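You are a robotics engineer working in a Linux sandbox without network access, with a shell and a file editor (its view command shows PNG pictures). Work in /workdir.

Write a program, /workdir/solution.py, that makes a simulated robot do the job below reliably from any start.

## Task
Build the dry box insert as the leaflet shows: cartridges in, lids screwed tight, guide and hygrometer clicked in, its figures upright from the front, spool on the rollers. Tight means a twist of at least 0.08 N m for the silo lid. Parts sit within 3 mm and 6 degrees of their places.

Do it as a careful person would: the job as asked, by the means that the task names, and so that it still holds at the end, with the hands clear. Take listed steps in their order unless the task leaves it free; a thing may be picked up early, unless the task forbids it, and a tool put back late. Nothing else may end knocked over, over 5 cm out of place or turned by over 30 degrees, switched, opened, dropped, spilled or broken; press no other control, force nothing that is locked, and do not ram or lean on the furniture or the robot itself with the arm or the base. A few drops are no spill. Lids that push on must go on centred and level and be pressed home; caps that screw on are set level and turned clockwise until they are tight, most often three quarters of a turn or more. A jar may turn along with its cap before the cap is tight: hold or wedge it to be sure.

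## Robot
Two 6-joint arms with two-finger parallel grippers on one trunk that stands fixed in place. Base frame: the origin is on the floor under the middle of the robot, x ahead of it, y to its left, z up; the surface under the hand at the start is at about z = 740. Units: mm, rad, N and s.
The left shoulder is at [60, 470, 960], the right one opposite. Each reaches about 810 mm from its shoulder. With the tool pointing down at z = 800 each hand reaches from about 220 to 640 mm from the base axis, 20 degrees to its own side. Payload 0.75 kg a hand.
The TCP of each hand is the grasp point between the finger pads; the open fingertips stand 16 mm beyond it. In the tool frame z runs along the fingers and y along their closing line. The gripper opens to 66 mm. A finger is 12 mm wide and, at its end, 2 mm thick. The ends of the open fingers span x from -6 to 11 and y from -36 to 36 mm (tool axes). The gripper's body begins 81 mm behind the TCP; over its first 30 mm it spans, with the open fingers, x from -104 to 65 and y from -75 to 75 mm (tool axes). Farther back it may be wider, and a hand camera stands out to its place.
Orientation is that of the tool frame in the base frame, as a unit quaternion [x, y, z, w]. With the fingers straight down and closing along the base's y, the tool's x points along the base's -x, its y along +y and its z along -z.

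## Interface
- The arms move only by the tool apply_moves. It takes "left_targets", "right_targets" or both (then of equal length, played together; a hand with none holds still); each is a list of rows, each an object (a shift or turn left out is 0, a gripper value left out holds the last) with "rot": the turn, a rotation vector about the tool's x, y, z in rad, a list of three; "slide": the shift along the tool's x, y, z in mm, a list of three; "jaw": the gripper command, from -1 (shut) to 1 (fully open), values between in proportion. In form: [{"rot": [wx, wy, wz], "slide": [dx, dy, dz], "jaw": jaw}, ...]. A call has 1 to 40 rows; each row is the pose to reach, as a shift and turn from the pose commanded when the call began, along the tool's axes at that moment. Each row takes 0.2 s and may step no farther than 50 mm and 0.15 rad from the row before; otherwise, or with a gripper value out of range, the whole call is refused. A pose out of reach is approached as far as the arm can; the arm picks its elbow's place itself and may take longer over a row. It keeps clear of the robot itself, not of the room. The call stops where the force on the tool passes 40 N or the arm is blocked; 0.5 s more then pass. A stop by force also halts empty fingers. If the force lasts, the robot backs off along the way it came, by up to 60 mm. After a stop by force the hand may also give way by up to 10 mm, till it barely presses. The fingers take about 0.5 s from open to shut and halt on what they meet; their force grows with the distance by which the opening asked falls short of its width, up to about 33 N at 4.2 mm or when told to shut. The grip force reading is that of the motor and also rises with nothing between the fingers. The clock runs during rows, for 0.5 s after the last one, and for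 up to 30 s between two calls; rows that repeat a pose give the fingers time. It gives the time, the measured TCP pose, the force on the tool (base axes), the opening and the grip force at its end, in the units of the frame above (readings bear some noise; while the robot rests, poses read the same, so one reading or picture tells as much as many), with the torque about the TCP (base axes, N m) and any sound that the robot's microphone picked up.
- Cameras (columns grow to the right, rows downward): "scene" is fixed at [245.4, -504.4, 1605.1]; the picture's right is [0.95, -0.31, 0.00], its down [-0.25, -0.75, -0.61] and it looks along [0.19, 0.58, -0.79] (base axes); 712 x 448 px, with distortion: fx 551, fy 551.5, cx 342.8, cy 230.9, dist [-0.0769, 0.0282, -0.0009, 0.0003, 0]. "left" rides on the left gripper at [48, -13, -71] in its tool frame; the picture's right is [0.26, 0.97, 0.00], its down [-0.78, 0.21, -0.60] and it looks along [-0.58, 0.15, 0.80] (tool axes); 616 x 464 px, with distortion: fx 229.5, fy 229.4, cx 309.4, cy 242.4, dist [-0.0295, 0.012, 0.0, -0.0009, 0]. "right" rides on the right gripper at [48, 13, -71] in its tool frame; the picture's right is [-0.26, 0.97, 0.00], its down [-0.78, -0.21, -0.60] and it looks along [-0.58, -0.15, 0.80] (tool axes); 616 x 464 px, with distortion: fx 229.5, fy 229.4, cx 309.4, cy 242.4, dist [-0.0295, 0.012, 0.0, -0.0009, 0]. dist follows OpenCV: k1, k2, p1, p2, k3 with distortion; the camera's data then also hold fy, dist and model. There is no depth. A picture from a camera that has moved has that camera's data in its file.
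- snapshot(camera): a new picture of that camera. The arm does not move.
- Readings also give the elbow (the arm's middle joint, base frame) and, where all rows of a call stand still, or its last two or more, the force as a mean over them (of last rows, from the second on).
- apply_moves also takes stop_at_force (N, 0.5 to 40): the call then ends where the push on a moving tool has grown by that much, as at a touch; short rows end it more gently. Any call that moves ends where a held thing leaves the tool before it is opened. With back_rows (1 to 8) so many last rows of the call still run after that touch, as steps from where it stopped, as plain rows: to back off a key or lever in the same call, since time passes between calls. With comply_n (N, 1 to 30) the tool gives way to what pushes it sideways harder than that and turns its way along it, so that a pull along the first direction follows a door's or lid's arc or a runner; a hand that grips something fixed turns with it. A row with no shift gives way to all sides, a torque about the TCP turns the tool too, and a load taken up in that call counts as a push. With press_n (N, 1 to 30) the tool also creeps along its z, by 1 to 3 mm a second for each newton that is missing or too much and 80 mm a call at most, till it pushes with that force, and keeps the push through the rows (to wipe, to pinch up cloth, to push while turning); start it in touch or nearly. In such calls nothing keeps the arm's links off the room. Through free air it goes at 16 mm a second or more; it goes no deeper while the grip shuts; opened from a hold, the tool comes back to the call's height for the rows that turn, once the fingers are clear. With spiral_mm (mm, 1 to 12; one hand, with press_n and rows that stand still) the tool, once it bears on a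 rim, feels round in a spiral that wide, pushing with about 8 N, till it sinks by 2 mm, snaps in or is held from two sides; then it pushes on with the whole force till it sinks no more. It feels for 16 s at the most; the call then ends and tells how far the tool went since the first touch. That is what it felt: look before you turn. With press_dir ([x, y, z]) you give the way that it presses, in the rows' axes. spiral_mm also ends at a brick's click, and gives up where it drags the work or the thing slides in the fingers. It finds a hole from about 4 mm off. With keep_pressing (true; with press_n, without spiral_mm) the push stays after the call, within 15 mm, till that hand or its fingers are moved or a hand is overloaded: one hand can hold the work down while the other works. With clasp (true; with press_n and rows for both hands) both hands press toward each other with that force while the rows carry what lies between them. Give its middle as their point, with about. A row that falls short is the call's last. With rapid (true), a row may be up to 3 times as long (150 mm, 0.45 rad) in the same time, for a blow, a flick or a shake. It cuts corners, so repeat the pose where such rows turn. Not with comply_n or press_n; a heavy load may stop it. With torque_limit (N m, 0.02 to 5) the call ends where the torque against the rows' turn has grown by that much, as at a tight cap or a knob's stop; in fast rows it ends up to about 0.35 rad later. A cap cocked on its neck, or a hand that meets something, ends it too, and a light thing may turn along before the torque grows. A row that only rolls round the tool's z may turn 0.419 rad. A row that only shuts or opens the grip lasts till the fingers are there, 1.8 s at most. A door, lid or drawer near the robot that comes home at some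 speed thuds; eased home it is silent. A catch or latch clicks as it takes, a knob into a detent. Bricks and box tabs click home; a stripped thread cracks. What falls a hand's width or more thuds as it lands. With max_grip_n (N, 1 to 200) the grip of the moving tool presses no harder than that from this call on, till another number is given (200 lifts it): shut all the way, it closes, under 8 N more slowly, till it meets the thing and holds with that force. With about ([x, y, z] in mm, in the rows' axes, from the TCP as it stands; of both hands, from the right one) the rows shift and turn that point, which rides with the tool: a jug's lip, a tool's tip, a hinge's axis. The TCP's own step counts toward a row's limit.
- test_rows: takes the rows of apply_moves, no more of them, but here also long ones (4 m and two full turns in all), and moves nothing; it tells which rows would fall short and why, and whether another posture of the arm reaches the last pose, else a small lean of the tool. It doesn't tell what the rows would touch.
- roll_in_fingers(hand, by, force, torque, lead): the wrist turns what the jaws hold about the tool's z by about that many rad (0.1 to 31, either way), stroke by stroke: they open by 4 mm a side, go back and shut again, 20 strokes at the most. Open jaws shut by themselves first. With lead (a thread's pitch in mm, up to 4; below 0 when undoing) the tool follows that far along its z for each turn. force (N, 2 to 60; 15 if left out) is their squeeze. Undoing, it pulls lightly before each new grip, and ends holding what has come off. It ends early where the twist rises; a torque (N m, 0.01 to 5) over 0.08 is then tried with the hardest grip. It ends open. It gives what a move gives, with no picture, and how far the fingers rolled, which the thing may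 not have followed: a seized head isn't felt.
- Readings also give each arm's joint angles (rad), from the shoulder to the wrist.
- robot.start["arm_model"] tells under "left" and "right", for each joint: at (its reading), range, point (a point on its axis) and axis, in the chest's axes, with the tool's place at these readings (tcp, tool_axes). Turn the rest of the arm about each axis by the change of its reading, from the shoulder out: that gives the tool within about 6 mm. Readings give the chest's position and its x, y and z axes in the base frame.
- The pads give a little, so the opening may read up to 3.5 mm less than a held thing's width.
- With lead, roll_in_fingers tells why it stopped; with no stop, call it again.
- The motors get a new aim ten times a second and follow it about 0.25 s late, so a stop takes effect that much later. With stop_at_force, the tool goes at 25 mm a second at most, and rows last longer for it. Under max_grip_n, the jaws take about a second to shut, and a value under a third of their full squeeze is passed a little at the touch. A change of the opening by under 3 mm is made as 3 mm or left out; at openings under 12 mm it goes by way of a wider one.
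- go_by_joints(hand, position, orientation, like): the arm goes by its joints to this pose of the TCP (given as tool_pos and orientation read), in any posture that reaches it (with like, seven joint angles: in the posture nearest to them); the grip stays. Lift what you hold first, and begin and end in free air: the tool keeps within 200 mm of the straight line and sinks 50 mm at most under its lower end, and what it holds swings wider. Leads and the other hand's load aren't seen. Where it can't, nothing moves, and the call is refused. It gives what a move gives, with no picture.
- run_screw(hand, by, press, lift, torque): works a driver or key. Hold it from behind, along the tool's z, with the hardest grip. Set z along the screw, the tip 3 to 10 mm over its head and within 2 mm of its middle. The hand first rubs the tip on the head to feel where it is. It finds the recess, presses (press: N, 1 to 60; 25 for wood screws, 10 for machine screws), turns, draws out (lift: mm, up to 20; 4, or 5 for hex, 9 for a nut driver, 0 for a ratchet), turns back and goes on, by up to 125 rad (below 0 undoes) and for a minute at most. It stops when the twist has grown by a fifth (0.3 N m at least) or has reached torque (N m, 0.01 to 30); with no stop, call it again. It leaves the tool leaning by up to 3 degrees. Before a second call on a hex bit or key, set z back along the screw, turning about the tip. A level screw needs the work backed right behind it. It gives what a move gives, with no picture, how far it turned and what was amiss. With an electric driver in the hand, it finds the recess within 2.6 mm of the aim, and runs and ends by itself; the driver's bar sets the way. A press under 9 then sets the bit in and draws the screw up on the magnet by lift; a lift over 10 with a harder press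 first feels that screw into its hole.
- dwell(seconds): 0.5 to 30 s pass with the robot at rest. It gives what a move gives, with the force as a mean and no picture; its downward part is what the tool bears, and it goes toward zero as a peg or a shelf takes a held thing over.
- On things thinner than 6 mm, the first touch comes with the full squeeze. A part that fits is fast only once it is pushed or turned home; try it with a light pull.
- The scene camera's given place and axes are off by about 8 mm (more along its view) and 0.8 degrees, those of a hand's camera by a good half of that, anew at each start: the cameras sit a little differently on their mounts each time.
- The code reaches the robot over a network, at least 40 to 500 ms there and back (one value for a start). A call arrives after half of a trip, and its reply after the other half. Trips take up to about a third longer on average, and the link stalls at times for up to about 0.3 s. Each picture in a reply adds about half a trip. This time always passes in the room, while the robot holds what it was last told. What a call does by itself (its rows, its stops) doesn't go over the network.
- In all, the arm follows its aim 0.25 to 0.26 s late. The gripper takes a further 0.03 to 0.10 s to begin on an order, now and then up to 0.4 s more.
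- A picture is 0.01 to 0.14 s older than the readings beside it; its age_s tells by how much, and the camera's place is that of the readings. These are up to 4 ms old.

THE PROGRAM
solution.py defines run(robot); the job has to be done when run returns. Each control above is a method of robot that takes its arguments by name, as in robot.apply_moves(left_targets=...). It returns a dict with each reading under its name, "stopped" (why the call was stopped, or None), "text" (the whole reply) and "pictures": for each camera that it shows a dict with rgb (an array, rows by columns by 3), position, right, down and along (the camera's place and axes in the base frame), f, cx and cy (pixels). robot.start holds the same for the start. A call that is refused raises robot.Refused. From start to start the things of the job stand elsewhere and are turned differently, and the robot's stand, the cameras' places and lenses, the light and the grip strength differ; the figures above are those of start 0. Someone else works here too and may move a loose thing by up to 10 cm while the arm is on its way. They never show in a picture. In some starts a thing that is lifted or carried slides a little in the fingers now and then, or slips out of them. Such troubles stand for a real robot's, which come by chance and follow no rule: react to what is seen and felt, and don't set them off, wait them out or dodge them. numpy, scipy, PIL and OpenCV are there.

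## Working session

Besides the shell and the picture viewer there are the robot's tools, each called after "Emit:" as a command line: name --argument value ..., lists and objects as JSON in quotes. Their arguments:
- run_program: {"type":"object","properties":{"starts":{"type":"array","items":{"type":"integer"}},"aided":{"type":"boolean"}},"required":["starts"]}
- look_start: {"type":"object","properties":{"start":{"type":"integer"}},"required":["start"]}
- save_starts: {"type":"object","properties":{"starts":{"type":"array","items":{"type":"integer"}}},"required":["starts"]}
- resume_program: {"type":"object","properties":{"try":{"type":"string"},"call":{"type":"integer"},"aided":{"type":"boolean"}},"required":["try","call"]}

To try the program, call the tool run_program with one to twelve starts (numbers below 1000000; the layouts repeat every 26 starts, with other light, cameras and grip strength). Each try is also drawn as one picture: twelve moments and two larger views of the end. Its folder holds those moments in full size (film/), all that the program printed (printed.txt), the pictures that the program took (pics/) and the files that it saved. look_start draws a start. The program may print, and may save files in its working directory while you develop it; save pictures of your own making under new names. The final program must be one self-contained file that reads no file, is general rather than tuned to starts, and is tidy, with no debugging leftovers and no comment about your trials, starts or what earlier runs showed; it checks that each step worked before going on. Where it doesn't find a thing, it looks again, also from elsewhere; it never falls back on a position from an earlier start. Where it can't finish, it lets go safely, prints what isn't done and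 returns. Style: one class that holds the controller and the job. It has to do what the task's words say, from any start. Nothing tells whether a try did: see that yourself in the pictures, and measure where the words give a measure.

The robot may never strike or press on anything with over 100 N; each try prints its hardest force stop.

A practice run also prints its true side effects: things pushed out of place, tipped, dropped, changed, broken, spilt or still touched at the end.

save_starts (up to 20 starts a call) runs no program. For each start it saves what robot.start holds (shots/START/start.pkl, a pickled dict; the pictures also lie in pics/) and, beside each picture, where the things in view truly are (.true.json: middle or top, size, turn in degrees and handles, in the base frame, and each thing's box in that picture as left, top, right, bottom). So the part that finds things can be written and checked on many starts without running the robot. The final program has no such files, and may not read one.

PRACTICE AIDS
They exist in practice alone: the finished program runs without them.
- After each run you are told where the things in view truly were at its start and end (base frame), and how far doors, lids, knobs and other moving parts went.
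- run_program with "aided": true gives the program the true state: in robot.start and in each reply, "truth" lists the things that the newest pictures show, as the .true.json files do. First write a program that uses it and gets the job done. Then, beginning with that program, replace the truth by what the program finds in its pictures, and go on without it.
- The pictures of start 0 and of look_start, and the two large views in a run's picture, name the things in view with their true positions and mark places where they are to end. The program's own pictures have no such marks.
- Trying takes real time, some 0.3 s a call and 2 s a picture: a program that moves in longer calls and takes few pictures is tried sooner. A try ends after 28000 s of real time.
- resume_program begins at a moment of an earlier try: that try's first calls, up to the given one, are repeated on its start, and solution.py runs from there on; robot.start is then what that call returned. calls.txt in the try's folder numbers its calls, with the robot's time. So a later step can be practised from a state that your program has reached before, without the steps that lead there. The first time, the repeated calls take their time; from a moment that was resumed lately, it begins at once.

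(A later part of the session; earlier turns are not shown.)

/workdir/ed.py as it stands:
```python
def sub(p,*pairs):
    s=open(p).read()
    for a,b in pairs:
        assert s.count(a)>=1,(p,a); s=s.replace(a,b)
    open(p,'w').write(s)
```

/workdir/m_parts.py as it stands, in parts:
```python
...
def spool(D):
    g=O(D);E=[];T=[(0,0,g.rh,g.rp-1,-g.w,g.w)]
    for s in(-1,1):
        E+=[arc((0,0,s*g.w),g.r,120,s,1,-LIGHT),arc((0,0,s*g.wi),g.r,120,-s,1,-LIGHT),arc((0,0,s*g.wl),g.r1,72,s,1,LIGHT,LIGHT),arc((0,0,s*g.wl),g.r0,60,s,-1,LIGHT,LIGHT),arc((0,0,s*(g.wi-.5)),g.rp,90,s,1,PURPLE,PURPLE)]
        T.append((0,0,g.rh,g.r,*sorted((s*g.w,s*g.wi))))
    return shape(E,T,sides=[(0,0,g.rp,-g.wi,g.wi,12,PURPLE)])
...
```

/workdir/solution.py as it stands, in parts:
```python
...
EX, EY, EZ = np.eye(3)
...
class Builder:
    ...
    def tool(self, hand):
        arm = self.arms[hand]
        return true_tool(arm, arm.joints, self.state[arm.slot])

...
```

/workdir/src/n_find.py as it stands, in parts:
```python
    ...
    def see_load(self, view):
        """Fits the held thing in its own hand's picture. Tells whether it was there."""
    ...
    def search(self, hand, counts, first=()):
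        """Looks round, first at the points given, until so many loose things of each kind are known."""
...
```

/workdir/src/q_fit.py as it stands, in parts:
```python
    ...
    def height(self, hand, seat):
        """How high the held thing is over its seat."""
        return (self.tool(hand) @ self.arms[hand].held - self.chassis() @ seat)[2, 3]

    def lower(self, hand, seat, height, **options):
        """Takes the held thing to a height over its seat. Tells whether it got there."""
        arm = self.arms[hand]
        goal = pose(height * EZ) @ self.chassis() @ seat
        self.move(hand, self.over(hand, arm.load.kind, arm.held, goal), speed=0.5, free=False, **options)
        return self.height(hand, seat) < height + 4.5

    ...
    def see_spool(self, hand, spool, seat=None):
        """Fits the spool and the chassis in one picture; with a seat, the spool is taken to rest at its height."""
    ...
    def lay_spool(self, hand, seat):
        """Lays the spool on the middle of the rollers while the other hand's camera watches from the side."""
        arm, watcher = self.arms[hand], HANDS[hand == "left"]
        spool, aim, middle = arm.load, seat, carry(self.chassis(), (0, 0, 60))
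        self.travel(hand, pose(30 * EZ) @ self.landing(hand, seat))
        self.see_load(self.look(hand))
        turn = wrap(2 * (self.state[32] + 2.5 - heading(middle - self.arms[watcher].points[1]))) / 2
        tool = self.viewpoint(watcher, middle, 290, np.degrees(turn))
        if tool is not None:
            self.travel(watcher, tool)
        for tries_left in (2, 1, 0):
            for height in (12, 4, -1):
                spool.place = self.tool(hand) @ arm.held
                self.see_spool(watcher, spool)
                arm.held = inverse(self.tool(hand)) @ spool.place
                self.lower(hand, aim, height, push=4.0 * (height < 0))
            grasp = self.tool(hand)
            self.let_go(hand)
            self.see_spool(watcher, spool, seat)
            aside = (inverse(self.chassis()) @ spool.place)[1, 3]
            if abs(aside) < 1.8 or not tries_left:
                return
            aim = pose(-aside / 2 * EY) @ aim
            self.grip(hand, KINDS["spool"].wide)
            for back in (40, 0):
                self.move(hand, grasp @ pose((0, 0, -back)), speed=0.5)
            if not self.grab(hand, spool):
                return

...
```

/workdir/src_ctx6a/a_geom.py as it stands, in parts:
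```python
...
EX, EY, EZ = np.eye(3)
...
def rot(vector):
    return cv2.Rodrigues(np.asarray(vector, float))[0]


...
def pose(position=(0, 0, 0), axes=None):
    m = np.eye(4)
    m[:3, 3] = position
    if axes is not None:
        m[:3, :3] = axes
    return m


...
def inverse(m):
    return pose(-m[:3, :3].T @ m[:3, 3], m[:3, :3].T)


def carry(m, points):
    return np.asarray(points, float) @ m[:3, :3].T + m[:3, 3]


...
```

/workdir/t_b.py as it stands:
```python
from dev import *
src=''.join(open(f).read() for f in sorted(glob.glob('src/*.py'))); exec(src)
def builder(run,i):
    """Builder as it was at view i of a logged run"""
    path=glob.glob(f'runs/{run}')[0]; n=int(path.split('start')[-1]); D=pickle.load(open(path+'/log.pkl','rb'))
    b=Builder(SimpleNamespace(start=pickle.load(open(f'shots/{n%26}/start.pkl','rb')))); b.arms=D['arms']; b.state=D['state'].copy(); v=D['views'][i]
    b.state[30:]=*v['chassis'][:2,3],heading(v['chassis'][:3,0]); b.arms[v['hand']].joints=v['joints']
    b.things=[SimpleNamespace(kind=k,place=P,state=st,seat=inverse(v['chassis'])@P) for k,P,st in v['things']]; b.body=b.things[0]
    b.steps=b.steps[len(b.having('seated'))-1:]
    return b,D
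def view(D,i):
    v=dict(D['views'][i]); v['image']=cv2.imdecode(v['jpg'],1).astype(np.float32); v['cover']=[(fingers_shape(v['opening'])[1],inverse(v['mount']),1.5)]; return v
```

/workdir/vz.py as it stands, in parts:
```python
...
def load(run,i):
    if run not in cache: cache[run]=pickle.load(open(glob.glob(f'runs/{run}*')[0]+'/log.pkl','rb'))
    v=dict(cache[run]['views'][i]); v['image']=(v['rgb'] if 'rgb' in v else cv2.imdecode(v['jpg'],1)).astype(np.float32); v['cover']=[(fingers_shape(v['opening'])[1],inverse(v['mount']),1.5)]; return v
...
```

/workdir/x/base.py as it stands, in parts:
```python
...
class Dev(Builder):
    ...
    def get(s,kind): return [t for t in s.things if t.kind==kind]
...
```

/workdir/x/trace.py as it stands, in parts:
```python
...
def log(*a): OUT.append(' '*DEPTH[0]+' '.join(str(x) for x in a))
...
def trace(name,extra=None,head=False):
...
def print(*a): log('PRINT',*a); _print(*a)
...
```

```bash
cd /workdir; sed -n 245,281p runs/026_start74/trace.txt | cut -c1-150; python3 - <<'E'
from t_b import *
import re
NAMES={'insert chassis':'chassis','sample spool':'spool'}
def relsp(v):
    T={NAMES[t['name']]:t for t in v['truth'] if t['name'] in NAMES}
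    if len(T)<2: return None
    Y=rot(EZ*np.radians(T['chassis']['yaw'])); C=pose(np.r_[T['chassis']['centre'][:2],740]+Y@[18.5,27,0],Y)
    return carry(inverse(C),T['spool']['centre']).round(1),T['spool']['tilt'],round((T['spool']['yaw']-T['chassis']['yaw']+90)%180-90)
D=pickle.load(open('runs/026_start74/log.pkl','rb'))
for i in range(91,104): print(i,relsp(D['views'][i]))
E
```

```text
 LAY_SPOOL left [ 0.  0. 92.]  #307 t584
  see_load v90 -> True 0.78/83 [  1.2 -45.3   0.4] tilt -3.5
  see_chassis v91 -> True 0.72/243 [-0.3  0.2  0.1]
  see v91 spool@[365. -26. 862.] -> True 0.86/300 [ -1.   4. 119.]
  lower left [ 0.  0. 92.] 12 -> True  [-0.4  1.1 12.4] F[-9.  8.  1.]
  see_chassis v92 -> True 0.72/239 [-0.1  0.   0. ]
  see v92 spool@[364. -26. 844.] -> True 0.81/286 [ -1.   1. 104.]
  lower left [ 0.  0. 92.] 4 -> True  [-0.1  1.6  4. ] F[-9.  7.  1.]
  see_chassis v93 -> True 0.73/240 [-0.  0.  0.]
  see v93 spool@[364. -26. 836.] -> True 0.76/271 [-1.  1. 96.]
  lower left [ 0.  0. 92.] -1 -> True  [ 0.2  0.8 -1.1] F[-9.  7.  6.]
  see_chassis v94 -> True 0.74/236 [-0.   0.1  0. ]
  see v94 spool@[365. -27. 832.] -> True 0.88/303 [ 0. -3. 92.]
  see_chassis v95 -> True 0.74/241 [-0.  0.  0.]
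  see v95 spool@[363. -29. 834.] -> True 0.79/274 [-0. -2. 91.]
  lower left [ 0.  1. 92.] 12 -> True  [-1.1  0.7  8.6] F[11. -8. -9.]
  see_chassis v96 -> True 0.73/242 [ 0. -0. -0.]
  see v96 spool@[364. -25. 841.] -> True 0.81/287 [ -1.   1. 101.]
  lower left [ 0.  1. 92.] 4 -> True  [ 0.5 -0.5  3.4] F[-10.   7.   1.]
  see_chassis v97 -> True 0.73/236 [ 0. -0.  0.]
  see v97 spool@[366. -27. 835.] -> True 0.79/285 [ 1.  1. 95.]
  lower left [ 0.  1. 92.] -1 -> True  [ 0.3  0.3 -0.9] F[-6.  6.  8.]
  see_chassis v98 -> True 0.73/236 [ 0. -0.  0.]
  see v98 spool@[365. -27. 832.] -> True 0.87/299 [-0. -2. 92.]
  see_chassis v99 -> True 0.74/238 [-0.  0.  0.]
  see v99 spool@[363. -29. 833.] -> True 0.79/273 [-1. -2. 91.]
  lower left [ 0.  2. 92.] 12 -> True  [-0.7  1.7  9.1] F[11. -8. -9.]
  see_chassis v100 -> True 0.73/243 [0. 0. 0.]
  see v100 spool@[365. -24. 841.] -> True 0.84/300 [ -2.   3. 101.]
  lower left [ 0.  2. 92.] 4 -> True  [-0.1  0.8  3.6] F[-10.   6.   0.]
  see_chassis v101 -> True 0.74/241 [ 0. -0.  0.]
  see v101 spool@[366. -24. 836.] -> True 0.82/297 [-1.  3. 95.]
  lower left [ 0.  2. 92.] -1 -> False  [0.7 0.5 3.7] F[-9. 10. 10.]
  see_chassis v102 -> True 0.73/240 [-0.  0.  0.]
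  see v102 spool@[365. -27. 832.] -> True 0.89/327 [-0. 12. 92.]
 SITS right spool@[372. -18. 832.] [ 0.  0. 92.] 0  #345 t628
  see_chassis v103 -> True 0.73/236 [-0.   0.2  0. ]
91 (array([ -0.9,   3.4, 120. ]), 90, 3)
92 (array([ -0.5,  -0.2, 105. ]), 90, 0)
93 (array([-0.5, -0.2, 97. ]), 90, 0)
94 (array([-0. , -2.4, 92. ]), 90, 0)
95 (array([-0. , -2.4, 92. ]), 90, 0)
96 (array([ -1.2,   0.6, 101. ]), 90, 0)
97 (array([ 1. ,  1.1, 96. ]), 90, -1)
98 (array([-0. , -2.4, 92. ]), 90, 0)
99 (array([-0. , -2.4, 92. ]), 90, 0)
100 (array([ -1.7,   2.8, 102. ]), 89, 0)
101 (array([-0.3,  2.6, 96. ]), 90, 0)
102 (array([-0.2, 11.9, 92. ]), 89, 0)
103 (array([-0.2, 11.9, 92. ]), 89, 0)
```

```bash
cd /workdir; cat > t_lay.py <<'E'
from t_b import *
import re
NAMES={'insert chassis':'chassis','sample spool':'spool'}
def relsp(v):
    T={NAMES[t['name']]:t for t in v['truth'] if t['name'] in NAMES}
    if len(T)<2: return None
    Y=rot(EZ*np.radians(T['chassis']['yaw'])); C=pose(np.r_[T['chassis']['centre'][:2],740]+Y@[18.5,27,0],Y)
    return carry(inverse(C),T['spool']['centre'])
for path in sorted(sum([glob.glob('runs/'+a+'*') for a in sys.argv[1:]],[])):
    try: tr=open(path+'/trace.txt').read(); D=pickle.load(open(path+'/log.pkl','rb'))
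    except Exception: continue
    tl=re.findall(r'LAY_SPOOL.*\n  see_load.*tilt (\S+)',tr)
    for m in re.finditer(r'see v(\d+) spool.*\n  lower left \[(.*?)\] -1 -> (\w+)\s+\[(.*?)\] F\[(.*?)\]\n(?:.*\n){1,2}?\s+see v(\d+) spool',tr):
        a,b=relsp(D['views'][int(m[1])]),relsp(D['views'][int(m[6])]); v=D['views'][int(m[1])]
        last=[x for x in D['moves'] if x['hand']=='left' and x['kw'].get('push')==4.0][0]
        z=(inverse(v['chassis'])@last['tool'])[:3,2]
        if a is not None and b is not None: print(path[5:],'tool z',z.round(2),'tilt',tl[0],'before %.1f after %.1f  d*side %.1f'%(a[1],b[1],(b[1]-a[1])*np.sign(z[1])),'F',m[5])
E
python3 t_lay.py 022 023 024 025 026 | cut -c1-130
```

```text
022_start39 tool z [-0.   -1.   -0.01] tilt -0.1 before 0.1 after -1.3  d*side 1.4 F -8.  8.  6.
022_start40 tool z [-0.   -1.   -0.02] tilt -0.1 before -0.7 after -0.6  d*side -0.1 F -4.  3.  5.
022_start41 tool z [-0.01 -1.    0.  ] tilt -0.5 before -0.5 after 0.1  d*side -0.6 F -6.  5.  5.
022_start44 tool z [-0.01 -1.    0.01] tilt -0.7 before -0.8 after -0.3  d*side -0.6 F -6.  6.  5.
022_start45 tool z [-0.01 -1.   -0.  ] tilt -0.7 before -1.6 after -1.6  d*side -0.0 F -8.  6.  5.
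022_start46 tool z [-0.01 -1.    0.  ] tilt -0.5 before -0.9 after -0.6  d*side -0.3 F -4.  4.  4.
022_start47 tool z [-0.2  -0.98 -0.05] tilt 11.2 before 0.1 after -0.2  d*side 0.2 F -3.  3.  5.
022_start48 tool z [ 0. -1. -0.] tilt 0.1 before -0.3 after -2.4  d*side 2.1 F -5.  4.  8.
022_start49 tool z [-0.   -1.   -0.01] tilt -0.2 before -0.7 after 0.1  d*side -0.8 F -9.  7.  6.
022_start50 tool z [-0.06 -1.   -0.02] tilt -3.6 before 0.6 after -0.0  d*side 0.6 F -4.  4.  5.
022_start51 tool z [-0. -1.  0.] tilt -0.4 before -0.1 after 0.5  d*side -0.5 F -5.  4.  5.
023_start43 tool z [-0.01 -1.    0.  ] tilt -0.1 before -0.4 after -2.6  d*side 2.2 F -6.  6.  5.
023_start52 tool z [-0.02 -1.   -0.  ] tilt -0.9 before 0.6 after 0.6  d*side -0.0 F -7.  6.  6.
023_start53 tool z [-0. -1.  0.] tilt -0.1 before -0.1 after -0.1  d*side -0.0 F -7.  6.  5.
023_start57 tool z [-0.06 -1.   -0.01] tilt -3.4 before -0.4 after -0.4  d*side -0.0 F  1. -0.  3.
023_start58 tool z [ 0.   -1.   -0.01] tilt -0.3 before -1.7 after -1.3  d*side -0.4 F 0. 0. 5.
023_start59 tool z [ 0.01 -1.   -0.  ] tilt -0.1 before -0.9 after -1.2  d*side 0.4 F -6.  6.  6.
023_start60 tool z [-0.02 -1.   -0.01] tilt -1.0 before -0.5 after -0.2  d*side -0.2 F -6.  5.  6.
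023_start61 tool z [-0.01 -1.   -0.  ] tilt -0.1 before -1.0 after -1.6  d*side 0.6 F -10.   8.   7.
023_start62 tool z [ 0. -1.  0.] tilt -0.0 before -0.1 after 0.3  d*side -0.3 F -9.  8.  6.
024_start55 tool z [-0.06 -1.   -0.01] tilt -3.2 before 0.8 after -2.0  d*side 2.8 F 1. 1. 4.
024_start56 tool z [ 0.08 -1.    0.01] tilt 5.5 before -0.8 after -0.1  d*side -0.7 F -8.  6.  5.
024_start63 tool z [-0.01 -1.    0.  ] tilt -0.2 before -0.1 after -0.1  d*side -0.0 F -7.  7.  6.
024_start64 tool z [-0.05 -1.   -0.02] tilt -2.8 before -0.2 after 0.6  d*side -0.8 F -9.  8.  5.
024_start65 tool z [-0.01 -1.   -0.01] tilt -0.6 before -0.1 after -0.1  d*side -0.0 F -7.  6.  6.
024_start66 tool z [-0.04 -1.   -0.01] tilt -2.1 before -0.2 after -1.4  d*side 1.2 F  4. -0.  7.
024_start67 tool z [-0.01 -1.    0.  ] tilt -0.1 before -0.5 after -1.4  d*side 1.0 F  4. -2.  2.
024_start68 tool z [-0.01 -1.   -0.  ] tilt -0.3 before -0.1 after -0.9  d*side 0.8 F -6.  7.  4.
025_start55 tool z [-0.02 -1.    0.  ] tilt -1.0 before -0.6 after 0.2  d*side -0.8 F -6.  5.  5.
025_start55 tool z [-0.02 -1.    0.  ] tilt -1.0 before -0.1 after 0.8  d*side -0.8 F -6.  5.  4.
025_start55 tool z [-0.02 -1.    0.  ] tilt -1.0 before -0.1 after -0.6  d*side 0.5 F -0.  1.  4.
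025_start69 tool z [-0.02 -1.    0.  ] tilt -0.8 before -1.3 after -0.5  d*side -0.8 F -6.  5.  6.
025_start69 tool z [-0.02 -1.    0.  ] tilt -0.8 before -1.1 after -1.3  d*side 0.2 F -4.  5.  5.
025_start69 tool z [-0.01 -1.    0.  ] tilt -0.8 before -1.3 after -1.3  d*side -0.0 F -8.  8.  5.
025_start70 tool z [-0.01 -1.   -0.01] tilt -0.8 before -0.9 after -0.4  d*side -0.5 F -5.  5.  5.
025_start70 tool z [-0.01 -1.   -0.01] tilt -0.8 before 1.3 after 0.5  d*side 0.9 F -9.  7.  6.
025_start70 tool z [-0.01 -1.   -0.01] tilt -0.8 before -0.4 after -1.8  d*side 1.4 F -4.  3.  4.
025_start71 tool z [-0.01 -1.   -0.01] tilt -0.3 before -0.8 after -0.0  d*side -0.8 F -8.  5.  5.
025_start71 tool z [-0.01 -1.   -0.01] tilt -0.3 before -0.8 after -0.8  d*side -0.0 F -5.  4.  4.
025_start71 tool z [-0.01 -1.   -0.01] tilt -0.3 before -0.8 after -0.8  d*side -0.0 F -0.  1.  1.
025_start72 tool z [-0.01 -1.    0.01] tilt -0.5 before 0.1 after -0.7  d*side 0.9 F -8.  7.  6.
025_start72 tool z [-0.01 -1.    0.01] tilt -0.5 before 0.1 after -3.5  d*side 3.6 F -8.  5.  6.
025_start72 tool z [-0.01 -1.    0.01] tilt -0.5 before 1.5 after 1.5  d*side -0.0 F -8.  7.  6.
026_start132 tool z [-0.11 -0.99 -0.03] tilt 6.5 before -0.7 after -1.6  d*side 0.9 F -7.  8.  8.
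026_start73 tool z [-0.21 -0.98 -0.06] tilt -12.3 before -0.2 after -0.2  d*side -0.0 F -0.  1.  6.
026_start74 tool z [-0.06 -1.   -0.02] tilt -3.5 before -0.2 after -2.4  d*side 2.2 F -9.  7.  6.
026_start74 tool z [-0.06 -1.   -0.02] tilt -3.5 before 1.1 after -2.4  d*side 3.5 F -6.  6.  8.
026_start74 tool z [-0.06 -1.   -0.02] tilt -3.5 before 2.6 after 11.9  d*side -9.2 F -9. 10. 10.
026_start74 tool z [-0.06 -1.   -0.02] tilt -3.5 before -0.9 after -0.2  d*side -0.8 F -5.  5.  4.
026_start75 tool z [-0.01 -1.   -0.  ] tilt -0.8 before 0.5 after 0.5  d*side -0.0 F -1.  3.  5.
026_start77 tool z [-0.02 -1.    0.01] tilt -0.1 before -0.5 after -0.5  d*side -0.0 F -7.  6.  6.
026_start94 tool z [-0.01 -1.   -0.  ] tilt -0.3 before 0.7 after 0.7  d*side -0.0 F -4.  4.  5.
026_start99 tool z [-0.19 -0.98 -0.06] tilt 11.2 before -0.8 after -2.0  d*side 1.2 F -5.  4.  6.
```

```bash
cd /workdir; sed -n '/HEAVE/,/LAY_SPOOL/p' runs/026_start73/trace.txt | cut -c1-260; python3 - <<'E'
import pickle,numpy as np,re
np.set_printoptions(precision=1,suppress=True,linewidth=200)
for r in ('026_start73','026_start99','026_start132'):
    D=pickle.load(open(f'runs/{r}/log.pkl','rb')); tr=open(f'runs/{r}/trace.txt').read(); n=int(re.search(r'HEAVE left\s+#(\d+)',tr)[1]); e=int(re.search(r'LAY_SPOOL.*#(\d+)',tr)[1])
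    print(r,n,e)
    for m in D['moves']:
        if n-1<m['call']<=e+1: print(m['call'],m['tool'][:3,3],'err',m['err'],'F',m['force'],'aim-j',(m['aim']-m['joints'])*1000)
E
```

```text
  HEAVE left  #295 t553
   SAID stopped in row 6 (left hand): the force on the tool passed its limit at 40 N (the readings are from after the stop); the commanded pose is now the measured one
   FAR left [ -2.4   2.2 -37.9] at [576.  22. 896.]
   FAR left [ 0.9 -1.7 10.7] at [564.  38. 896.]
   FAR left [ 1.1 -1.4 10.6] at [552.  54. 896.]
 pick  -> True  open 40.6 pitch 90
 LAY_SPOOL left [ 0.  0. 92.]  #303 t573
026_start73 295 303
295 [667.9 114.3 864.2] err [ -3.    0.  -28.1] F [22.7, -20.4, -18.1] aim-j [ -3.6 -92.   -2.9   2.9  -0.8 -12.8]
296 [666.2 114.1 895.2] err [ 0.   0.  -0.9] F [-7.8, 7.4, 0.8] aim-j [ -2.4 -18.2 -14.4 -13.3  -7.8   4.7]
297 [588.6   5.8 896.4] err [ 0.6 -0.3  0.3] F [-4.9, 7.3, 0.4] aim-j [  2.6 -16.1 -12.7 -10.8  -5.7   2.9]
298 [573.7  24.3 858.2] err [ -2.4   2.2 -37.9] F [-1.1, 1.8, 0.4] aim-j [0. 0. 0. 0. 0. 0.]
300 [565.1  36.5 906.8] err [ 0.9 -1.7 10.7] F [7.9, -9.3, -10.4] aim-j [ -2.1 -32.3   0.4  -7.3  -6.8  -4.1]
302 [553.4  52.9 906.6] err [ 1.1 -1.4 10.6] F [5.4, -7.9, -10.5] aim-j [ -2.  -30.7   1.6 -10.   -6.1   1.8]Traceback (most recent call last):
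  File "<stdin>", line 4, in <module>
TypeError: 'NoneType' object is not subscriptable
```

```bash
cd /workdir; python3 - <<'E'
from ed import sub
sub('src/q_fit.py',
('''            for height in (12, 4, -1):
                spool.place = self.tool(hand) @ arm.held
                self.see_spool(watcher, spool)
                arm.held = inverse(self.tool(hand)) @ spool.place
                self.lower(hand, aim, height, push=4.0 * (height < 0))
            grasp = self.tool(hand)
''','''            for height in (12, 4, 0.5):
                spool.place = self.tool(hand) @ arm.held
                self.see_spool(watcher, spool)
                arm.held = inverse(self.tool(hand)) @ spool.place
                self.lower(hand, aim, height)
            if tries_left and self.height(hand, seat) > 2.8:
                continue
            grasp = self.tool(hand)
'''),
('aim = pose(-aside / 2 * EY) @ aim','aim = pose(-np.sign(aside) * EY) @ seat'))
sub('t_lay.py',(r'\] -1 ->',r'\] (?:-1|0.50) ->'),("last=[x for x in D['moves'] if x['hand']=='left' and x['kw'].get('push')==4.0][0]","last=[x for x in D['moves'] if x['hand']=='left' and x['kw'].get('free')==False][-1]"),("'F',m[5])","'h',m[4].split()[-1],'F',m[5])"))
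E
python3 build.py x/trace.py; sed -i 's/if abs(aside) < 1.8 or not tries_left/if not tries_left/; s/aim = pose(-np.sign(aside) \* EY) @ seat/aim = seat/' solution.py; grep -n "if not tries_left" solution.py
```

```text
1908 lines
1612:            if not tries_left:
```

Emit:
run_program --starts '[76,102,128,125,78,93,88,74]' --aided true

```text
start 76: the program ran to its end; ended at 686 s after 352 calls; force stops 0; side effects: none; picture: runs/027_start76/film.png
truly, at the start (base frame, mm): insert chassis middle [443.0, 46.0, 762.0], turned 147.0 degrees; spool roller middle [466.0, 392.0, 760.0], turned 3.0 degrees; spool roller middle [482.0, 321.0, 757.0], turned -78.0 degrees; desiccant cartridge middle [469.0, -155.0, 767.0], turned -68.0 degrees; desiccant cartridge middle [405.0, -200.0, 767.0], turned 170.0 degrees; sample spool middle [575.0, 327.0, 815.0], turned -90.0 degrees; silo lid middle [562.0, -141.0, 754.0], turned -83.0 degrees; silo lid middle [533.0, -229.0, 754.0], turned -166.0 degrees; hygrometer middle [668.0, -197.0, 750.0], turned -159.0 degrees; filament guide middle [463.0, 444.0, 785.0], turned -87.0 degrees; roller rest middle [466.0, 386.0, 750.0], turned -87.0 degrees; spool chock middle [575.0, 327.0, 752.0], turned -90.0 degrees
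truly, at the end (base frame, mm): insert chassis middle [330.0, -28.0, 762.0], turned -40.0 degrees; sample spool middle [362.0, -19.0, 832.0], turned 140.0 degrees; silo lid middle [437.0, -84.0, 790.0], turned -82.0 degrees; filament guide middle [250.0, 75.0, 786.0], turned -40.0 degrees; roller rest middle [463.0, 386.0, 750.0], turned -87.0 degrees; spool chock middle [575.0, 327.0, 752.0], turned -89.0 degrees
The insert is built.

start 102: the program ran to its end; ended at 725 s after 341 calls; force stops 0; side effects: none; picture: runs/027_start102/film.png
truly, at the start (base frame, mm): insert chassis middle [443.0, 46.0, 762.0], turned 147.0 degrees; spool roller middle [466.0, 392.0, 760.0], turned 3.0 degrees; spool roller middle [482.0, 322.0, 757.0], turned -78.0 degrees; desiccant cartridge middle [469.0, -155.0, 767.0], turned -68.0 degrees; desiccant cartridge middle [405.0, -200.0, 767.0], turned 170.0 degrees; sample spool middle [575.0, 327.0, 815.0], turned -90.0 degrees; silo lid middle [562.0, -141.0, 754.0], turned -83.0 degrees; silo lid middle [533.0, -228.0, 754.0], turned -166.0 degrees; hygrometer middle [668.0, -197.0, 750.0], turned -159.0 degrees; filament guide middle [463.0, 444.0, 785.0], turned -87.0 degrees; roller rest middle [466.0, 386.0, 750.0], turned -87.0 degrees; spool chock middle [575.0, 327.0, 752.0], turned -90.0 degrees
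truly, at the end (base frame, mm): insert chassis middle [335.0, -24.0, 762.0], turned -34.0 degrees; spool roller middle [332.0, 10.0, 762.0], turned 56.0 degrees; spool roller middle [398.0, -36.0, 762.0], turned 56.0 degrees; sample spool middle [366.0, -12.0, 832.0], turned 146.0 degrees; silo lid middle [447.0, -68.0, 790.0], turned -81.0 degrees; silo lid middle [283.0, 43.0, 790.0], turned -19.0 degrees; filament guide middle [245.0, 70.0, 786.0], turned -34.0 degrees; roller rest middle [465.0, 387.0, 750.0], turned -87.0 degrees; spool chock middle [574.0, 327.0, 752.0], turned -90.0 degrees
The insert is built.

start 128: the program ran to its end; ended at 650 s after 339 calls; force stops 0; side effects: none; picture: runs/027_start128/film.png
truly, at the start (base frame, mm): insert chassis middle [443.0, 46.0, 762.0], turned 147.0 degrees; spool roller middle [466.0, 392.0, 760.0], turned 3.0 degrees; spool roller middle [482.0, 321.0, 757.0], turned -78.0 degrees; desiccant cartridge middle [469.0, -155.0, 767.0], turned -68.0 degrees; desiccant cartridge middle [405.0, -200.0, 767.0], turned 170.0 degrees; sample spool middle [575.0, 327.0, 815.0], turned -90.0 degrees; silo lid middle [562.0, -141.0, 754.0], turned -83.0 degrees; silo lid middle [533.0, -229.0, 754.0], turned -166.0 degrees; hygrometer middle [668.0, -197.0, 750.0], turned -159.0 degrees; filament guide middle [463.0, 444.0, 785.0], turned -87.0 degrees; roller rest middle [466.0, 386.0, 750.0], turned -87.0 degrees; spool chock middle [575.0, 327.0, 752.0], turned -90.0 degrees
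truly, at the end (base frame, mm): insert chassis middle [330.0, -27.0, 762.0], turned -33.0 degrees; spool roller middle [394.0, -37.0, 762.0], turned 57.0 degrees; sample spool middle [360.0, -15.0, 832.0], turned 147.0 degrees; silo lid middle [442.0, -69.0, 790.0], turned -83.0 degrees; roller rest middle [464.0, 386.0, 750.0], turned -87.0 degrees; spool chock middle [573.0, 327.0, 752.0], turned -89.0 degrees
The insert is built.

start 125: the program ran to its end; ended at 642 s after 348 calls; force stops 0; side effects: none; picture: runs/027_start125/film.png
truly, at the start (base frame, mm): insert chassis middle [360.0, -64.0, 762.0], turned 19.0 degrees; spool roller middle [536.0, 227.0, 760.0], turned -2.0 degrees; spool roller middle [531.0, 151.0, 757.0], turned -78.0 degrees; desiccant cartridge middle [620.0, -170.0, 767.0], turned -93.0 degrees; desiccant cartridge middle [371.0, -261.0, 767.0], turned -48.0 degrees; sample spool middle [673.0, 118.0, 815.0], turned -68.0 degrees; silo lid middle [464.0, -277.0, 754.0], turned 104.0 degrees; silo lid middle [609.0, -436.0, 754.0], turned -83.0 degrees; hygrometer middle [692.0, -231.0, 750.0], turned 55.0 degrees; filament guide middle [538.0, 279.0, 785.0], turned -92.0 degrees; roller rest middle [536.0, 221.0, 750.0], turned -92.0 degrees; spool chock middle [673.0, 118.0, 752.0], turned -68.0 degrees
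truly, at the end (base frame, mm): insert chassis middle [355.0, -68.0, 762.0], turned -11.0 degrees; spool roller middle [339.0, -38.0, 762.0], turned 79.0 degrees; spool roller middle [418.0, -53.0, 762.0], turned -101.0 degrees; sample spool middle [379.0, -45.0, 832.0], turned 170.0 degrees; silo lid middle [281.0, -27.0, 790.0], turned -90.0 degrees; silo lid middle [476.0, -63.0, 790.0], turned -104.0 degrees; hygrometer middle [366.0, -112.0, 755.0], turned -10.0 degrees; filament guide middle [235.0, -19.0, 786.0], turned -11.0 degrees; roller rest middle [536.0, 221.0, 750.0], turned -92.0 degrees
The insert is built.

start 78: the program ran to its end; ended at 742 s after 386 calls; force stops 0; side effects: none; picture: runs/027_start78/film.png
truly, at the start (base frame, mm): insert chassis middle [383.0, -19.0, 762.0], turned 171.0 degrees; spool roller middle [487.0, 314.0, 760.0], turned -3.0 degrees; spool roller middle [487.0, 246.0, 759.0], turned 135.0 degrees; desiccant cartridge middle [605.0, -23.0, 767.0], turned 155.0 degrees; desiccant cartridge middle [373.0, -190.0, 767.0], turned -77.0 degrees; sample spool middle [617.0, 385.0, 815.0], turned -112.0 degrees; silo lid middle [506.0, -173.0, 754.0], turned -112.0 degrees; silo lid middle [622.0, -282.0, 754.0], turned -86.0 degrees; hygrometer middle [653.0, -200.0, 750.0], turned -33.0 degrees; filament guide middle [490.0, 366.0, 785.0], turned -93.0 degrees; roller rest middle [487.0, 308.0, 750.0], turned -93.0 degrees
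truly, at the end (base frame, mm): insert chassis middle [324.0, -41.0, 762.0], turned -42.0 degrees; spool roller middle [326.0, -6.0, 762.0], turned -132.0 degrees; spool roller middle [386.0, -60.0, 762.0], turned 48.0 degrees; sample spool middle [586.0, 564.0, 762.0], turned -139.0 degrees; silo lid middle [282.0, 33.0, 790.0], turned 27.0 degrees; silo lid middle [430.0, -99.0, 790.0], turned -85.0 degrees; hygrometer middle [311.0, -84.0, 755.0], turned -45.0 degrees; filament guide middle [247.0, 64.0, 786.0], turned -41.0 degrees; roller rest middle [486.0, 311.0, 750.0], turned -93.0 degrees; spool chock middle [615.0, 386.0, 752.0], turned -112.0 degrees
Setback: the spool and the chassis don't show together.
Setback: it found no way there; nothing moved.
Setback: it found no way there; nothing moved.
Setback: it found no way there; nothing moved.
Setback: it found no way there; nothing moved.
Setback: it found no way there; nothing moved.
Not done: spool.

start 93: the program ran to its end; ended at 1373 s after 615 calls; force stops 0; side effects: none; picture: runs/027_start93/film.png
truly, at the start (base frame, mm): insert chassis middle [536.0, -36.0, 762.0], turned 166.0 degrees; spool roller middle [400.0, 296.0, 760.0], turned 3.0 degrees; spool roller middle [409.0, 210.0, 757.0], turned 142.0 degrees; desiccant cartridge middle [435.0, -222.0, 767.0], turned -54.0 degrees; desiccant cartridge middle [494.0, -204.0, 767.0], turned 97.0 degrees; sample spool middle [617.0, 326.0, 815.0], turned -56.0 degrees; silo lid middle [580.0, -198.0, 754.0], turned -87.0 degrees; silo lid middle [553.0, -336.0, 754.0], turned -92.0 degrees; hygrometer middle [679.0, -243.0, 750.0], turned -89.0 degrees; filament guide middle [397.0, 348.0, 785.0],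 turned -87.0 degrees; roller rest middle [400.0, 291.0, 750.0], turned -87.0 degrees; spool chock middle [617.0, 326.0, 752.0], turned -56.0 degrees
truly, at the end (base frame, mm): insert chassis middle [344.0, -41.0, 762.0], turned -37.0 degrees; spool roller middle [342.0, -7.0, 762.0], turned -127.0 degrees; sample spool middle [419.0, 28.0, 784.0], turned 122.0 degrees; silo lid middle [454.0, -90.0, 790.0], turned -178.0 degrees; hygrometer middle [334.0, -85.0, 755.0], turned -35.0 degrees; roller rest middle [399.0, 293.0, 750.0], turned -87.0 degrees; spool chock middle [617.0, 325.0, 752.0], turned -56.0 degrees
Setback: the spool and the chassis don't show together.
Setback: the spool isn't in its seat.
Setback: no spool is to be had.
Setback: no spool is to be had.
Setback: no spool is to be had.
Setback: no spool is to be had.
Not done: spool.

start 88: the program ran to its end; ended at 1746 s after 685 calls; force stops 0; side effects: none; picture: runs/027_start88/film.png
truly, at the start (base frame, mm): insert chassis middle [528.0, -32.0, 762.0], turned -8.0 degrees; spool roller middle [411.0, 173.0, 760.0], turned 17.0 degrees; spool roller middle [440.0, 123.0, 760.0], turned 19.0 degrees; desiccant cartridge middle [489.0, -287.0, 767.0], turned -117.0 degrees; desiccant cartridge middle [415.0, -302.0, 767.0], turned -111.0 degrees; sample spool middle [624.0, 230.0, 815.0], turned -123.0 degrees; silo lid middle [638.0, -314.0, 754.0], turned -102.0 degrees; silo lid middle [691.0, -391.0, 754.0], turned -62.0 degrees; hygrometer middle [599.0, -235.0, 750.0], turned -61.0 degrees; filament guide middle [396.0, 223.0, 785.0], turned -73.0 degrees; roller rest middle [412.0, 168.0, 750.0], turned -73.0 degrees
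truly, at the end (base frame, mm): insert chassis middle [340.0, -18.0, 762.0], turned -35.0 degrees; spool roller middle [338.0, 16.0, 762.0], turned -125.0 degrees; spool roller middle [404.0, -30.0, 762.0], turned -125.0 degrees; sample spool middle [353.0, -19.0, 799.0], turned 145.0 degrees; silo lid middle [290.0, 50.0, 790.0], turned 153.0 degrees; silo lid middle [452.0, -64.0, 790.0], turned -33.0 degrees; hygrometer middle [332.0, -62.0, 755.0], turned -36.0 degrees; filament guide middle [252.0, 77.0, 786.0], turned -35.0 degrees; roller rest middle [412.0, 169.0, 750.0], turned -73.0 degrees
Setback: the spool and the chassis don't show together.
Setback: the spool isn't in its seat.
Setback: no spool is to be had.
Setback: no spool is to be had.
Setback: no spool is to be had.
Setback: no spool is to be had.
Not done: spool.

start 74: the program ran to its end; ended at 621 s after 339 calls; force stops 0; side effects: none; picture: runs/027_start74/film.png
truly, at the start (base frame, mm): insert chassis middle [404.0, -72.0, 762.0], turned -99.0 degrees; spool roller middle [462.0, 193.0, 760.0], turned 12.0 degrees; spool roller middle [473.0, 139.0, 760.0], turned 12.0 degrees; desiccant cartridge middle [542.0, -210.0, 767.0], turned -107.0 degrees; desiccant cartridge middle [378.0, -295.0, 767.0], turned -67.0 degrees; sample spool middle [597.0, 77.0, 815.0], turned -116.0 degrees; silo lid middle [454.0, -297.0, 754.0], turned -73.0 degrees; silo lid middle [600.0, -332.0, 754.0], turned -128.0 degrees; hygrometer middle [617.0, -203.0, 750.0], turned -50.0 degrees; filament guide middle [451.0, 244.0, 785.0], turned -78.0 degrees; roller rest middle [463.0, 188.0, 750.0], turned -78.0 degrees; spool chock middle [597.0, 77.0, 752.0], turned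 -116.0 degrees
truly, at the end (base frame, mm): insert chassis middle [349.0, -24.0, 762.0], turned -37.0 degrees; spool roller middle [348.0, 11.0, 762.0], turned -127.0 degrees; spool roller middle [412.0, -38.0, 762.0], turned -127.0 degrees; sample spool middle [380.0, -14.0, 832.0], turned 143.0 degrees; silo lid middle [459.0, -74.0, 790.0], turned -162.0 degrees; silo lid middle [301.0, 46.0, 790.0], turned 25.0 degrees; hygrometer middle [339.0, -68.0, 755.0], turned -38.0 degrees; filament guide middle [264.0, 75.0, 786.0], turned -37.0 degrees; roller rest middle [461.0, 191.0, 750.0], turned -78.0 degrees
The insert is built.
```

```bash
cd /workdir; for s in 78 93 88; do echo == $s; sed -n '/BUILD spool/,$p' runs/027_start$s/trace.txt | grep -v "survey\|see_chassis.*True" | head -34 | cut -c1-170; done; python3 t_lay.py 027 | cut -c1-130
```

```text
== 78
BUILD spool [ 0.  0. 92.]  #281 t603
 PICK left spool@[619. 392. 815.] [614. 391. 861.]  #281 t603
  see v83 spool@[619. 392. 815.] -> True 0.78/134 
  see v83 rest@[488. 317. 738.] -> False 0.00/0 
  see v84 spool@[619. 391. 814.] -> True 0.82/107 
  see v84 rest@[488. 317. 738.] -> False 0.00/0 
  see v85 spool@[619. 391. 814.] 2.00 0.03 -> True 0.75/82 
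 pick  -> True  open 41.3 pitch 90
 LAY_SPOOL left [ 0.  0. 92.]  #294 t621
  see_load v86 -> True 0.73/61 [  1.8 -45.6   3.6] tilt 0.0
  see v87 spool@[362. -28. 860.] -> True 0.82/286 [ -0.   4. 119.]
  lower left [ 0.  0. 92.] 12 -> True  [ 1.2  2.  13. ] F[-2.  2.  0.]
  see v88 spool@[362. -27. 845.] -> True 0.76/267 [ -0.   2. 105.]
  lower left [ 0.  0. 92.] 4 -> True  [0.  2.1 2.8] F[-8.  6. -1.]
  see v89 spool@[361. -27. 835.] -> True 0.77/272 [-1.  2. 95.]
  lower left [ 0.  0. 92.] 0.50 -> True  [ 0.3  1.9 -0.5] F[-7.  7.  0.]
  see v90 spool@[361. -29. 832.] -> True 0.83/292 [-1.  2. 92.]
  see v91 spool@[361. -27. 832.] -> True 0.76/262 [-1.  2. 91.]
  lower left [ 0.  0. 92.] 12 -> True  [-0.2  0.2 12.1] F[ 2. -2. -7.]
  see v92 spool@[361. -28. 844.] -> True 0.78/274 [ -0.  -0. 104.]
  lower left [ 0.  0. 92.] 4 -> True  [ 0.5 -0.   4.3] F[-8.  6.  0.]
  see v93 spool@[361. -29. 836.] -> True 0.76/267 [ 0.  1. 96.]
  lower left [ 0.  0. 92.] 0.50 -> True  [ 1.4 -0.3  1.8] F[-8.  7.  0.]
  see v94 spool@[361. -29. 832.] -> True 0.84/289 [-0.  2. 92.]
  see v95 spool@[362. -27. 832.] -> True 0.76/265 [-1.  2. 91.]
  lower left [ 0.  0. 92.] 12 -> True  [-0.6  1.7  7.7] F[ 3. -3. -8.]
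  see v96 spool@[360. -27. 840.] -> True 0.78/273 [ -2.   1. 100.]
  lower left [ 0.  0. 92.] 4 -> True  [-0.5  1.7  4.2] F[-7.  5.  0.]
  see v97 spool@[360. -27. 836.] -> True 0.76/269 [-2.  1. 96.]
  lower left [ 0.  0. 92.] 0.50 -> True  [0.1 0.9 1.1] F[-5.  4.  0.]
  FAR left [-8.7 -3.2 -5.2] at [407.  21. 885.]
  see v98 spool@[361. -28. 832.] -> False 0.20/72 [ 0.  0. 92.] TRUTH [377.0, -12.0, 838.0] tilt 115
PRINT Setback: the spool and the chassis don't show together.
RECOVER   #332 t673
== 93
BUILD spool [ 0.  0. 92.]  #258 t525
 PICK left spool@[616. 324. 815.] [614. 319. 861.]  #258 t525
  see v74 spool@[616. 324. 815.] -> True 0.91/167 
  see v74 rest@[396. 293. 739.] -> False 0.00/0 
  see v75 spool@[617. 328. 817.] -> True 0.88/134 
  see v75 rest@[396. 293. 739.] -> False 0.00/0 
  see v76 spool@[616. 328. 817.] 2.00 0.03 -> True 0.81/96 
 pick  -> True  open 41.0 pitch 90
 LAY_SPOOL left [ 0.  0. 92.]  #272 t545
  see_load v77 -> True 0.80/77 [  1.3 -45.6   3. ] tilt -0.3
  see v78 spool@[372. -30. 861.] -> True 0.85/295 [ -0.   2. 118.]
  lower left [ 0.  0. 92.] 12 -> True  [ 1.4  0.6 11.7] F[-4.  3. -0.]
  see v79 spool@[374. -29. 844.] -> True 0.79/282 [  1.   2. 103.]
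  lower left [ 0.  0. 92.] 4 -> True  [0.6 1.7 2.3] F[-7.  6. -0.]
  see v80 spool@[374. -28. 834.] -> True 0.79/285 [-0.  1. 94.]
  lower left [ 0.  0. 92.] 0.50 -> True  [ 0.9  0.6 -0.3] F[-7.  5.  1.]
  see v81 spool@[373. -30. 832.] -> True 0.87/310 [-0.  2. 92.]
  see v82 spool@[374. -28. 833.] -> True 0.78/278 [-0.  2. 91.]
  lower left [ 0.  0. 92.] 12 -> True  [-0.2  0.8  9.9] F[ 8. -6. -9.]
  see v83 spool@[373. -29. 842.] -> True 0.79/284 [ -0.   1. 102.]
  lower left [ 0.  0. 92.] 4 -> True  [ 0.8 -0.3  4.2] F[-9.  6.  1.]
  see v84 spool@[374. -30. 836.] -> True 0.78/283 [ 1.  0. 96.]
  lower left [ 0.  0. 92.] 0.50 -> True  [ 0.8 -0.3  2.5] F[-4.  3.  0.]
  see v85 spool@[373. -30. 832.] -> True 0.87/311 [-0. -1. 92.]
  see v86 spool@[372. -30. 833.] -> True 0.78/281 [ 0. -1. 91.]
  lower left [ 0.  0. 92.] 12 -> True  [-0.6  0.7  9. ] F[ 9. -8. -9.]
  see v87 spool@[372. -29. 841.] -> True 0.81/285 [ -1.  -0. 101.]
  lower left [ 0.  0. 92.] 4 -> True  [-1.  -0.1  3.4] F[-7.  6.  0.]
  see v88 spool@[372. -30. 835.] -> True 0.78/284 [-0. -0. 95.]
  lower left [ 0.  0. 92.] 0.50 -> True  [-0.2  0.6 -0.5] F[-7.  7. -0.]
  FAR left [-3.9 -2.9 -5.5] at [415.  26. 885.]
  see v89 spool@[373. -29. 832.] -> False 0.21/74 [ 0.  0. 92.] TRUTH [396.0, -6.0, 837.0] tilt 117
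PRINT Setback: the spool and the chassis don't show together.
RECOVER   #311 t595
== 88
BUILD spool [ 0.  0. 92.]  #302 t678
 PICK left spool@[629. 232. 815.] [624. 232. 861.]  #302 t678
  see v83 spool@[629. 232. 815.] -> True 0.90/176 
  see v83 rest@[413. 168. 739.] -> False 0.00/0 
  see v84 spool@[628. 229. 817.] -> True 0.83/131 
  see v84 rest@[413. 168. 739.] -> False 0.00/0 
  see v85 spool@[627. 229. 817.] 2.00 0.03 -> True 0.78/98 
 pick  -> True  open 41.2 pitch 90
 LAY_SPOOL left [ 0.  0. 92.]  #315 t699
  see_load v86 -> True 0.78/82 [  1.4 -45.5   3. ] tilt -0.0
  see v87 spool@[371.  -6. 861.] -> True 0.81/270 [ -2.   3. 118.]
  lower left [ 0.  0. 92.] 12 -> True  [-0.2  0.8  9.9] F[-8.  6. -0.]
  see v88 spool@[371.  -6. 842.] -> True 0.81/285 [ -1.   1. 102.]
  lower left [ 0.  0. 92.] 4 -> True  [0.  0.7 3.8] F[-5.  5.  0.]
  see v89 spool@[371.  -6. 836.] -> True 0.79/279 [-0.  1. 96.]
  lower left [ 0.  0. 92.] 0.50 -> True  [ 0.9 -0.   0.4] F[-4.  3. -0.]
  see v90 spool@[371.  -7. 832.] -> True 0.88/307 [-1.  1. 92.]
  see v91 spool@[371.  -5. 833.] -> True 0.80/279 [-1.  2. 91.]
  lower left [ 0.  0. 92.] 12 -> True  [-0.2  0.2  9.2] F[ 1. -0. -8.]
  see v92 spool@[371.  -7. 841.] -> True 0.79/278 [ -0.  -0. 101.]
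  lower left [ 0.  0. 92.] 4 -> True  [ 0.1 -0.   5.1] F[-6.  4.  0.]
  see v93 spool@[371.  -7. 837.] -> True 0.79/280 [ 0. -0. 97.]
  lower left [ 0.  0. 92.] 0.50 -> True  [ 0.5 -0.7  1.8] F[-4.  4.  1.]
  see v94 spool@[371.  -7. 832.] -> True 0.83/284 [-1. -2. 92.]
  see v95 spool@[369.  -8. 834.] -> True 0.77/266 [-2. -1. 93.]
  lower left [ 0.  0. 92.] 12 -> True  [-0.3  1.1  9.4] F[ 0. -1. -8.]
  see v96 spool@[371.  -6. 841.] -> True 0.80/279 [ -1.   0. 102.]
  lower left [ 0.  0. 92.] 4 -> True  [-0.6  0.9  3.8] F[-6.  3. -0.]
  see v97 spool@[370.  -6. 836.] -> True 0.79/278 [-1.  1. 95.]
  lower left [ 0.  0. 92.] 0.50 -> True  [ 0.1  0.6 -0.2] F[-6.  6.  0.]
  see v98 spool@[371.  -7. 832.] -> False 0.14/47 [ 0.  0. 92.] TRUTH [391.0, 25.0, 836.0] tilt 112
PRINT Setback: the spool and the chassis don't show together.
RECOVER   #353 t757
BUILD spool [ 0.  0. 92.]  #357 t763
027_start102 tool z [-0.02 -1.   -0.01] tilt -0.1 before -0.8 after -0.3  d*side -0.6 h 0.1 F -7.  6.  1.
027_start102 tool z [-0.02 -1.   -0.01] tilt -0.1 before -3.1 after -2.5  d*side -0.6 h -0.4 F -8.  5.  0.
027_start102 tool z [-0.02 -1.   -0.01] tilt -0.1 before 0.3 after 0.3  d*side -0.0 h 0.3 F -6.  4.  0.
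027_start125 tool z [-0.17 -0.98 -0.11] tilt 8.6 before -0.8 after 0.2  d*side -1.0 h 0.3 F -6.  5.  1.
027_start125 tool z [-0.17 -0.98 -0.11] tilt 8.6 before -1.6 after -1.0  d*side -0.6 h 0.1 F -1.  1.  0.
027_start125 tool z [-0.17 -0.98 -0.11] tilt 8.6 before -0.0 after 0.2  d*side -0.2 h -1.2 F -6.  5.  0.
027_start128 tool z [-0.03 -1.   -0.03] tilt -1.1 before -0.6 after -0.6  d*side -0.0 h -0.2 F -7.  6.  3.
027_start128 tool z [-0.03 -1.   -0.03] tilt -1.1 before -1.4 after -0.6  d*side -0.8 h -0.2 F  2. -1. -0.
027_start128 tool z [-0.03 -1.   -0.03] tilt -1.1 before -0.9 after -0.6  d*side -0.3 h -1. F -3.  2.  1.
027_start74 tool z [-0.03 -1.   -0.01] tilt -0.2 before -0.4 after -0.4  d*side -0.0 h 0.3 F  1. -2. -1.
027_start74 tool z [-0.03 -1.   -0.01] tilt -0.2 before -1.2 after -0.4  d*side -0.8 h -0.9 F  2. -0. -1.
027_start74 tool z [-0.03 -1.   -0.01] tilt -0.2 before -1.8 after -0.4  d*side -1.4 h -1.4 F -8.  5.  1.
027_start76 tool z [-0.02 -1.   -0.04] tilt -0.4 before -0.3 after -0.3  d*side -0.0 h 0.1 F -4.  4.  0.
027_start76 tool z [-0.02 -1.   -0.04] tilt -0.4 before -0.3 after -0.9  d*side 0.6 h 0. F -9.  7.  2.
027_start76 tool z [-0.02 -1.   -0.04] tilt -0.4 before -0.9 after 0.5  d*side -1.4 h 0.1 F -8.  6.  0.
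027_start78 tool z [-0.03 -1.   -0.04] tilt 0.0 before 1.1 after 1.8  d*side -0.7 h -0.5 F -7.  7.  0.
027_start78 tool z [-0.03 -1.   -0.04] tilt 0.0 before 0.3 after 1.8  d*side -1.5 h 1.8 F -8.  7.  0.
027_start78 tool z [-0.03 -1.   -0.04] tilt 0.0 before 0.4 after 30.0  d*side -29.6 h 1.1 F -5.  4.  0.
027_start88 tool z [-0.01 -1.   -0.05] tilt -0.0 before -0.2 after 2.0  d*side -2.2 h 0.4 F -4.  3. -0.
027_start88 tool z [-0.01 -1.   -0.05] tilt -0.0 before -1.0 after -1.6  d*side 0.6 h 1.8 F -4.  4.  1.
027_start88 tool z [-0.01 -1.   -0.05] tilt -0.0 before -0.2 after 37.5  d*side -37.7 h -0.2 F -6.  6.  0.
027_start93 tool z [ 0.   -1.   -0.03] tilt -0.3 before 1.0 after 1.0  d*side -0.0 h -0.3 F -7.  5.  1.
027_start93 tool z [ 0.   -1.   -0.03] tilt -0.3 before -0.6 after -0.4  d*side -0.2 h 2.5 F -4.  3.  0.
027_start93 tool z [ 0.   -1.   -0.03] tilt -0.3 before -0.4 after 32.8  d*side -33.2 h -0.5 F -7.  7. -0.
```

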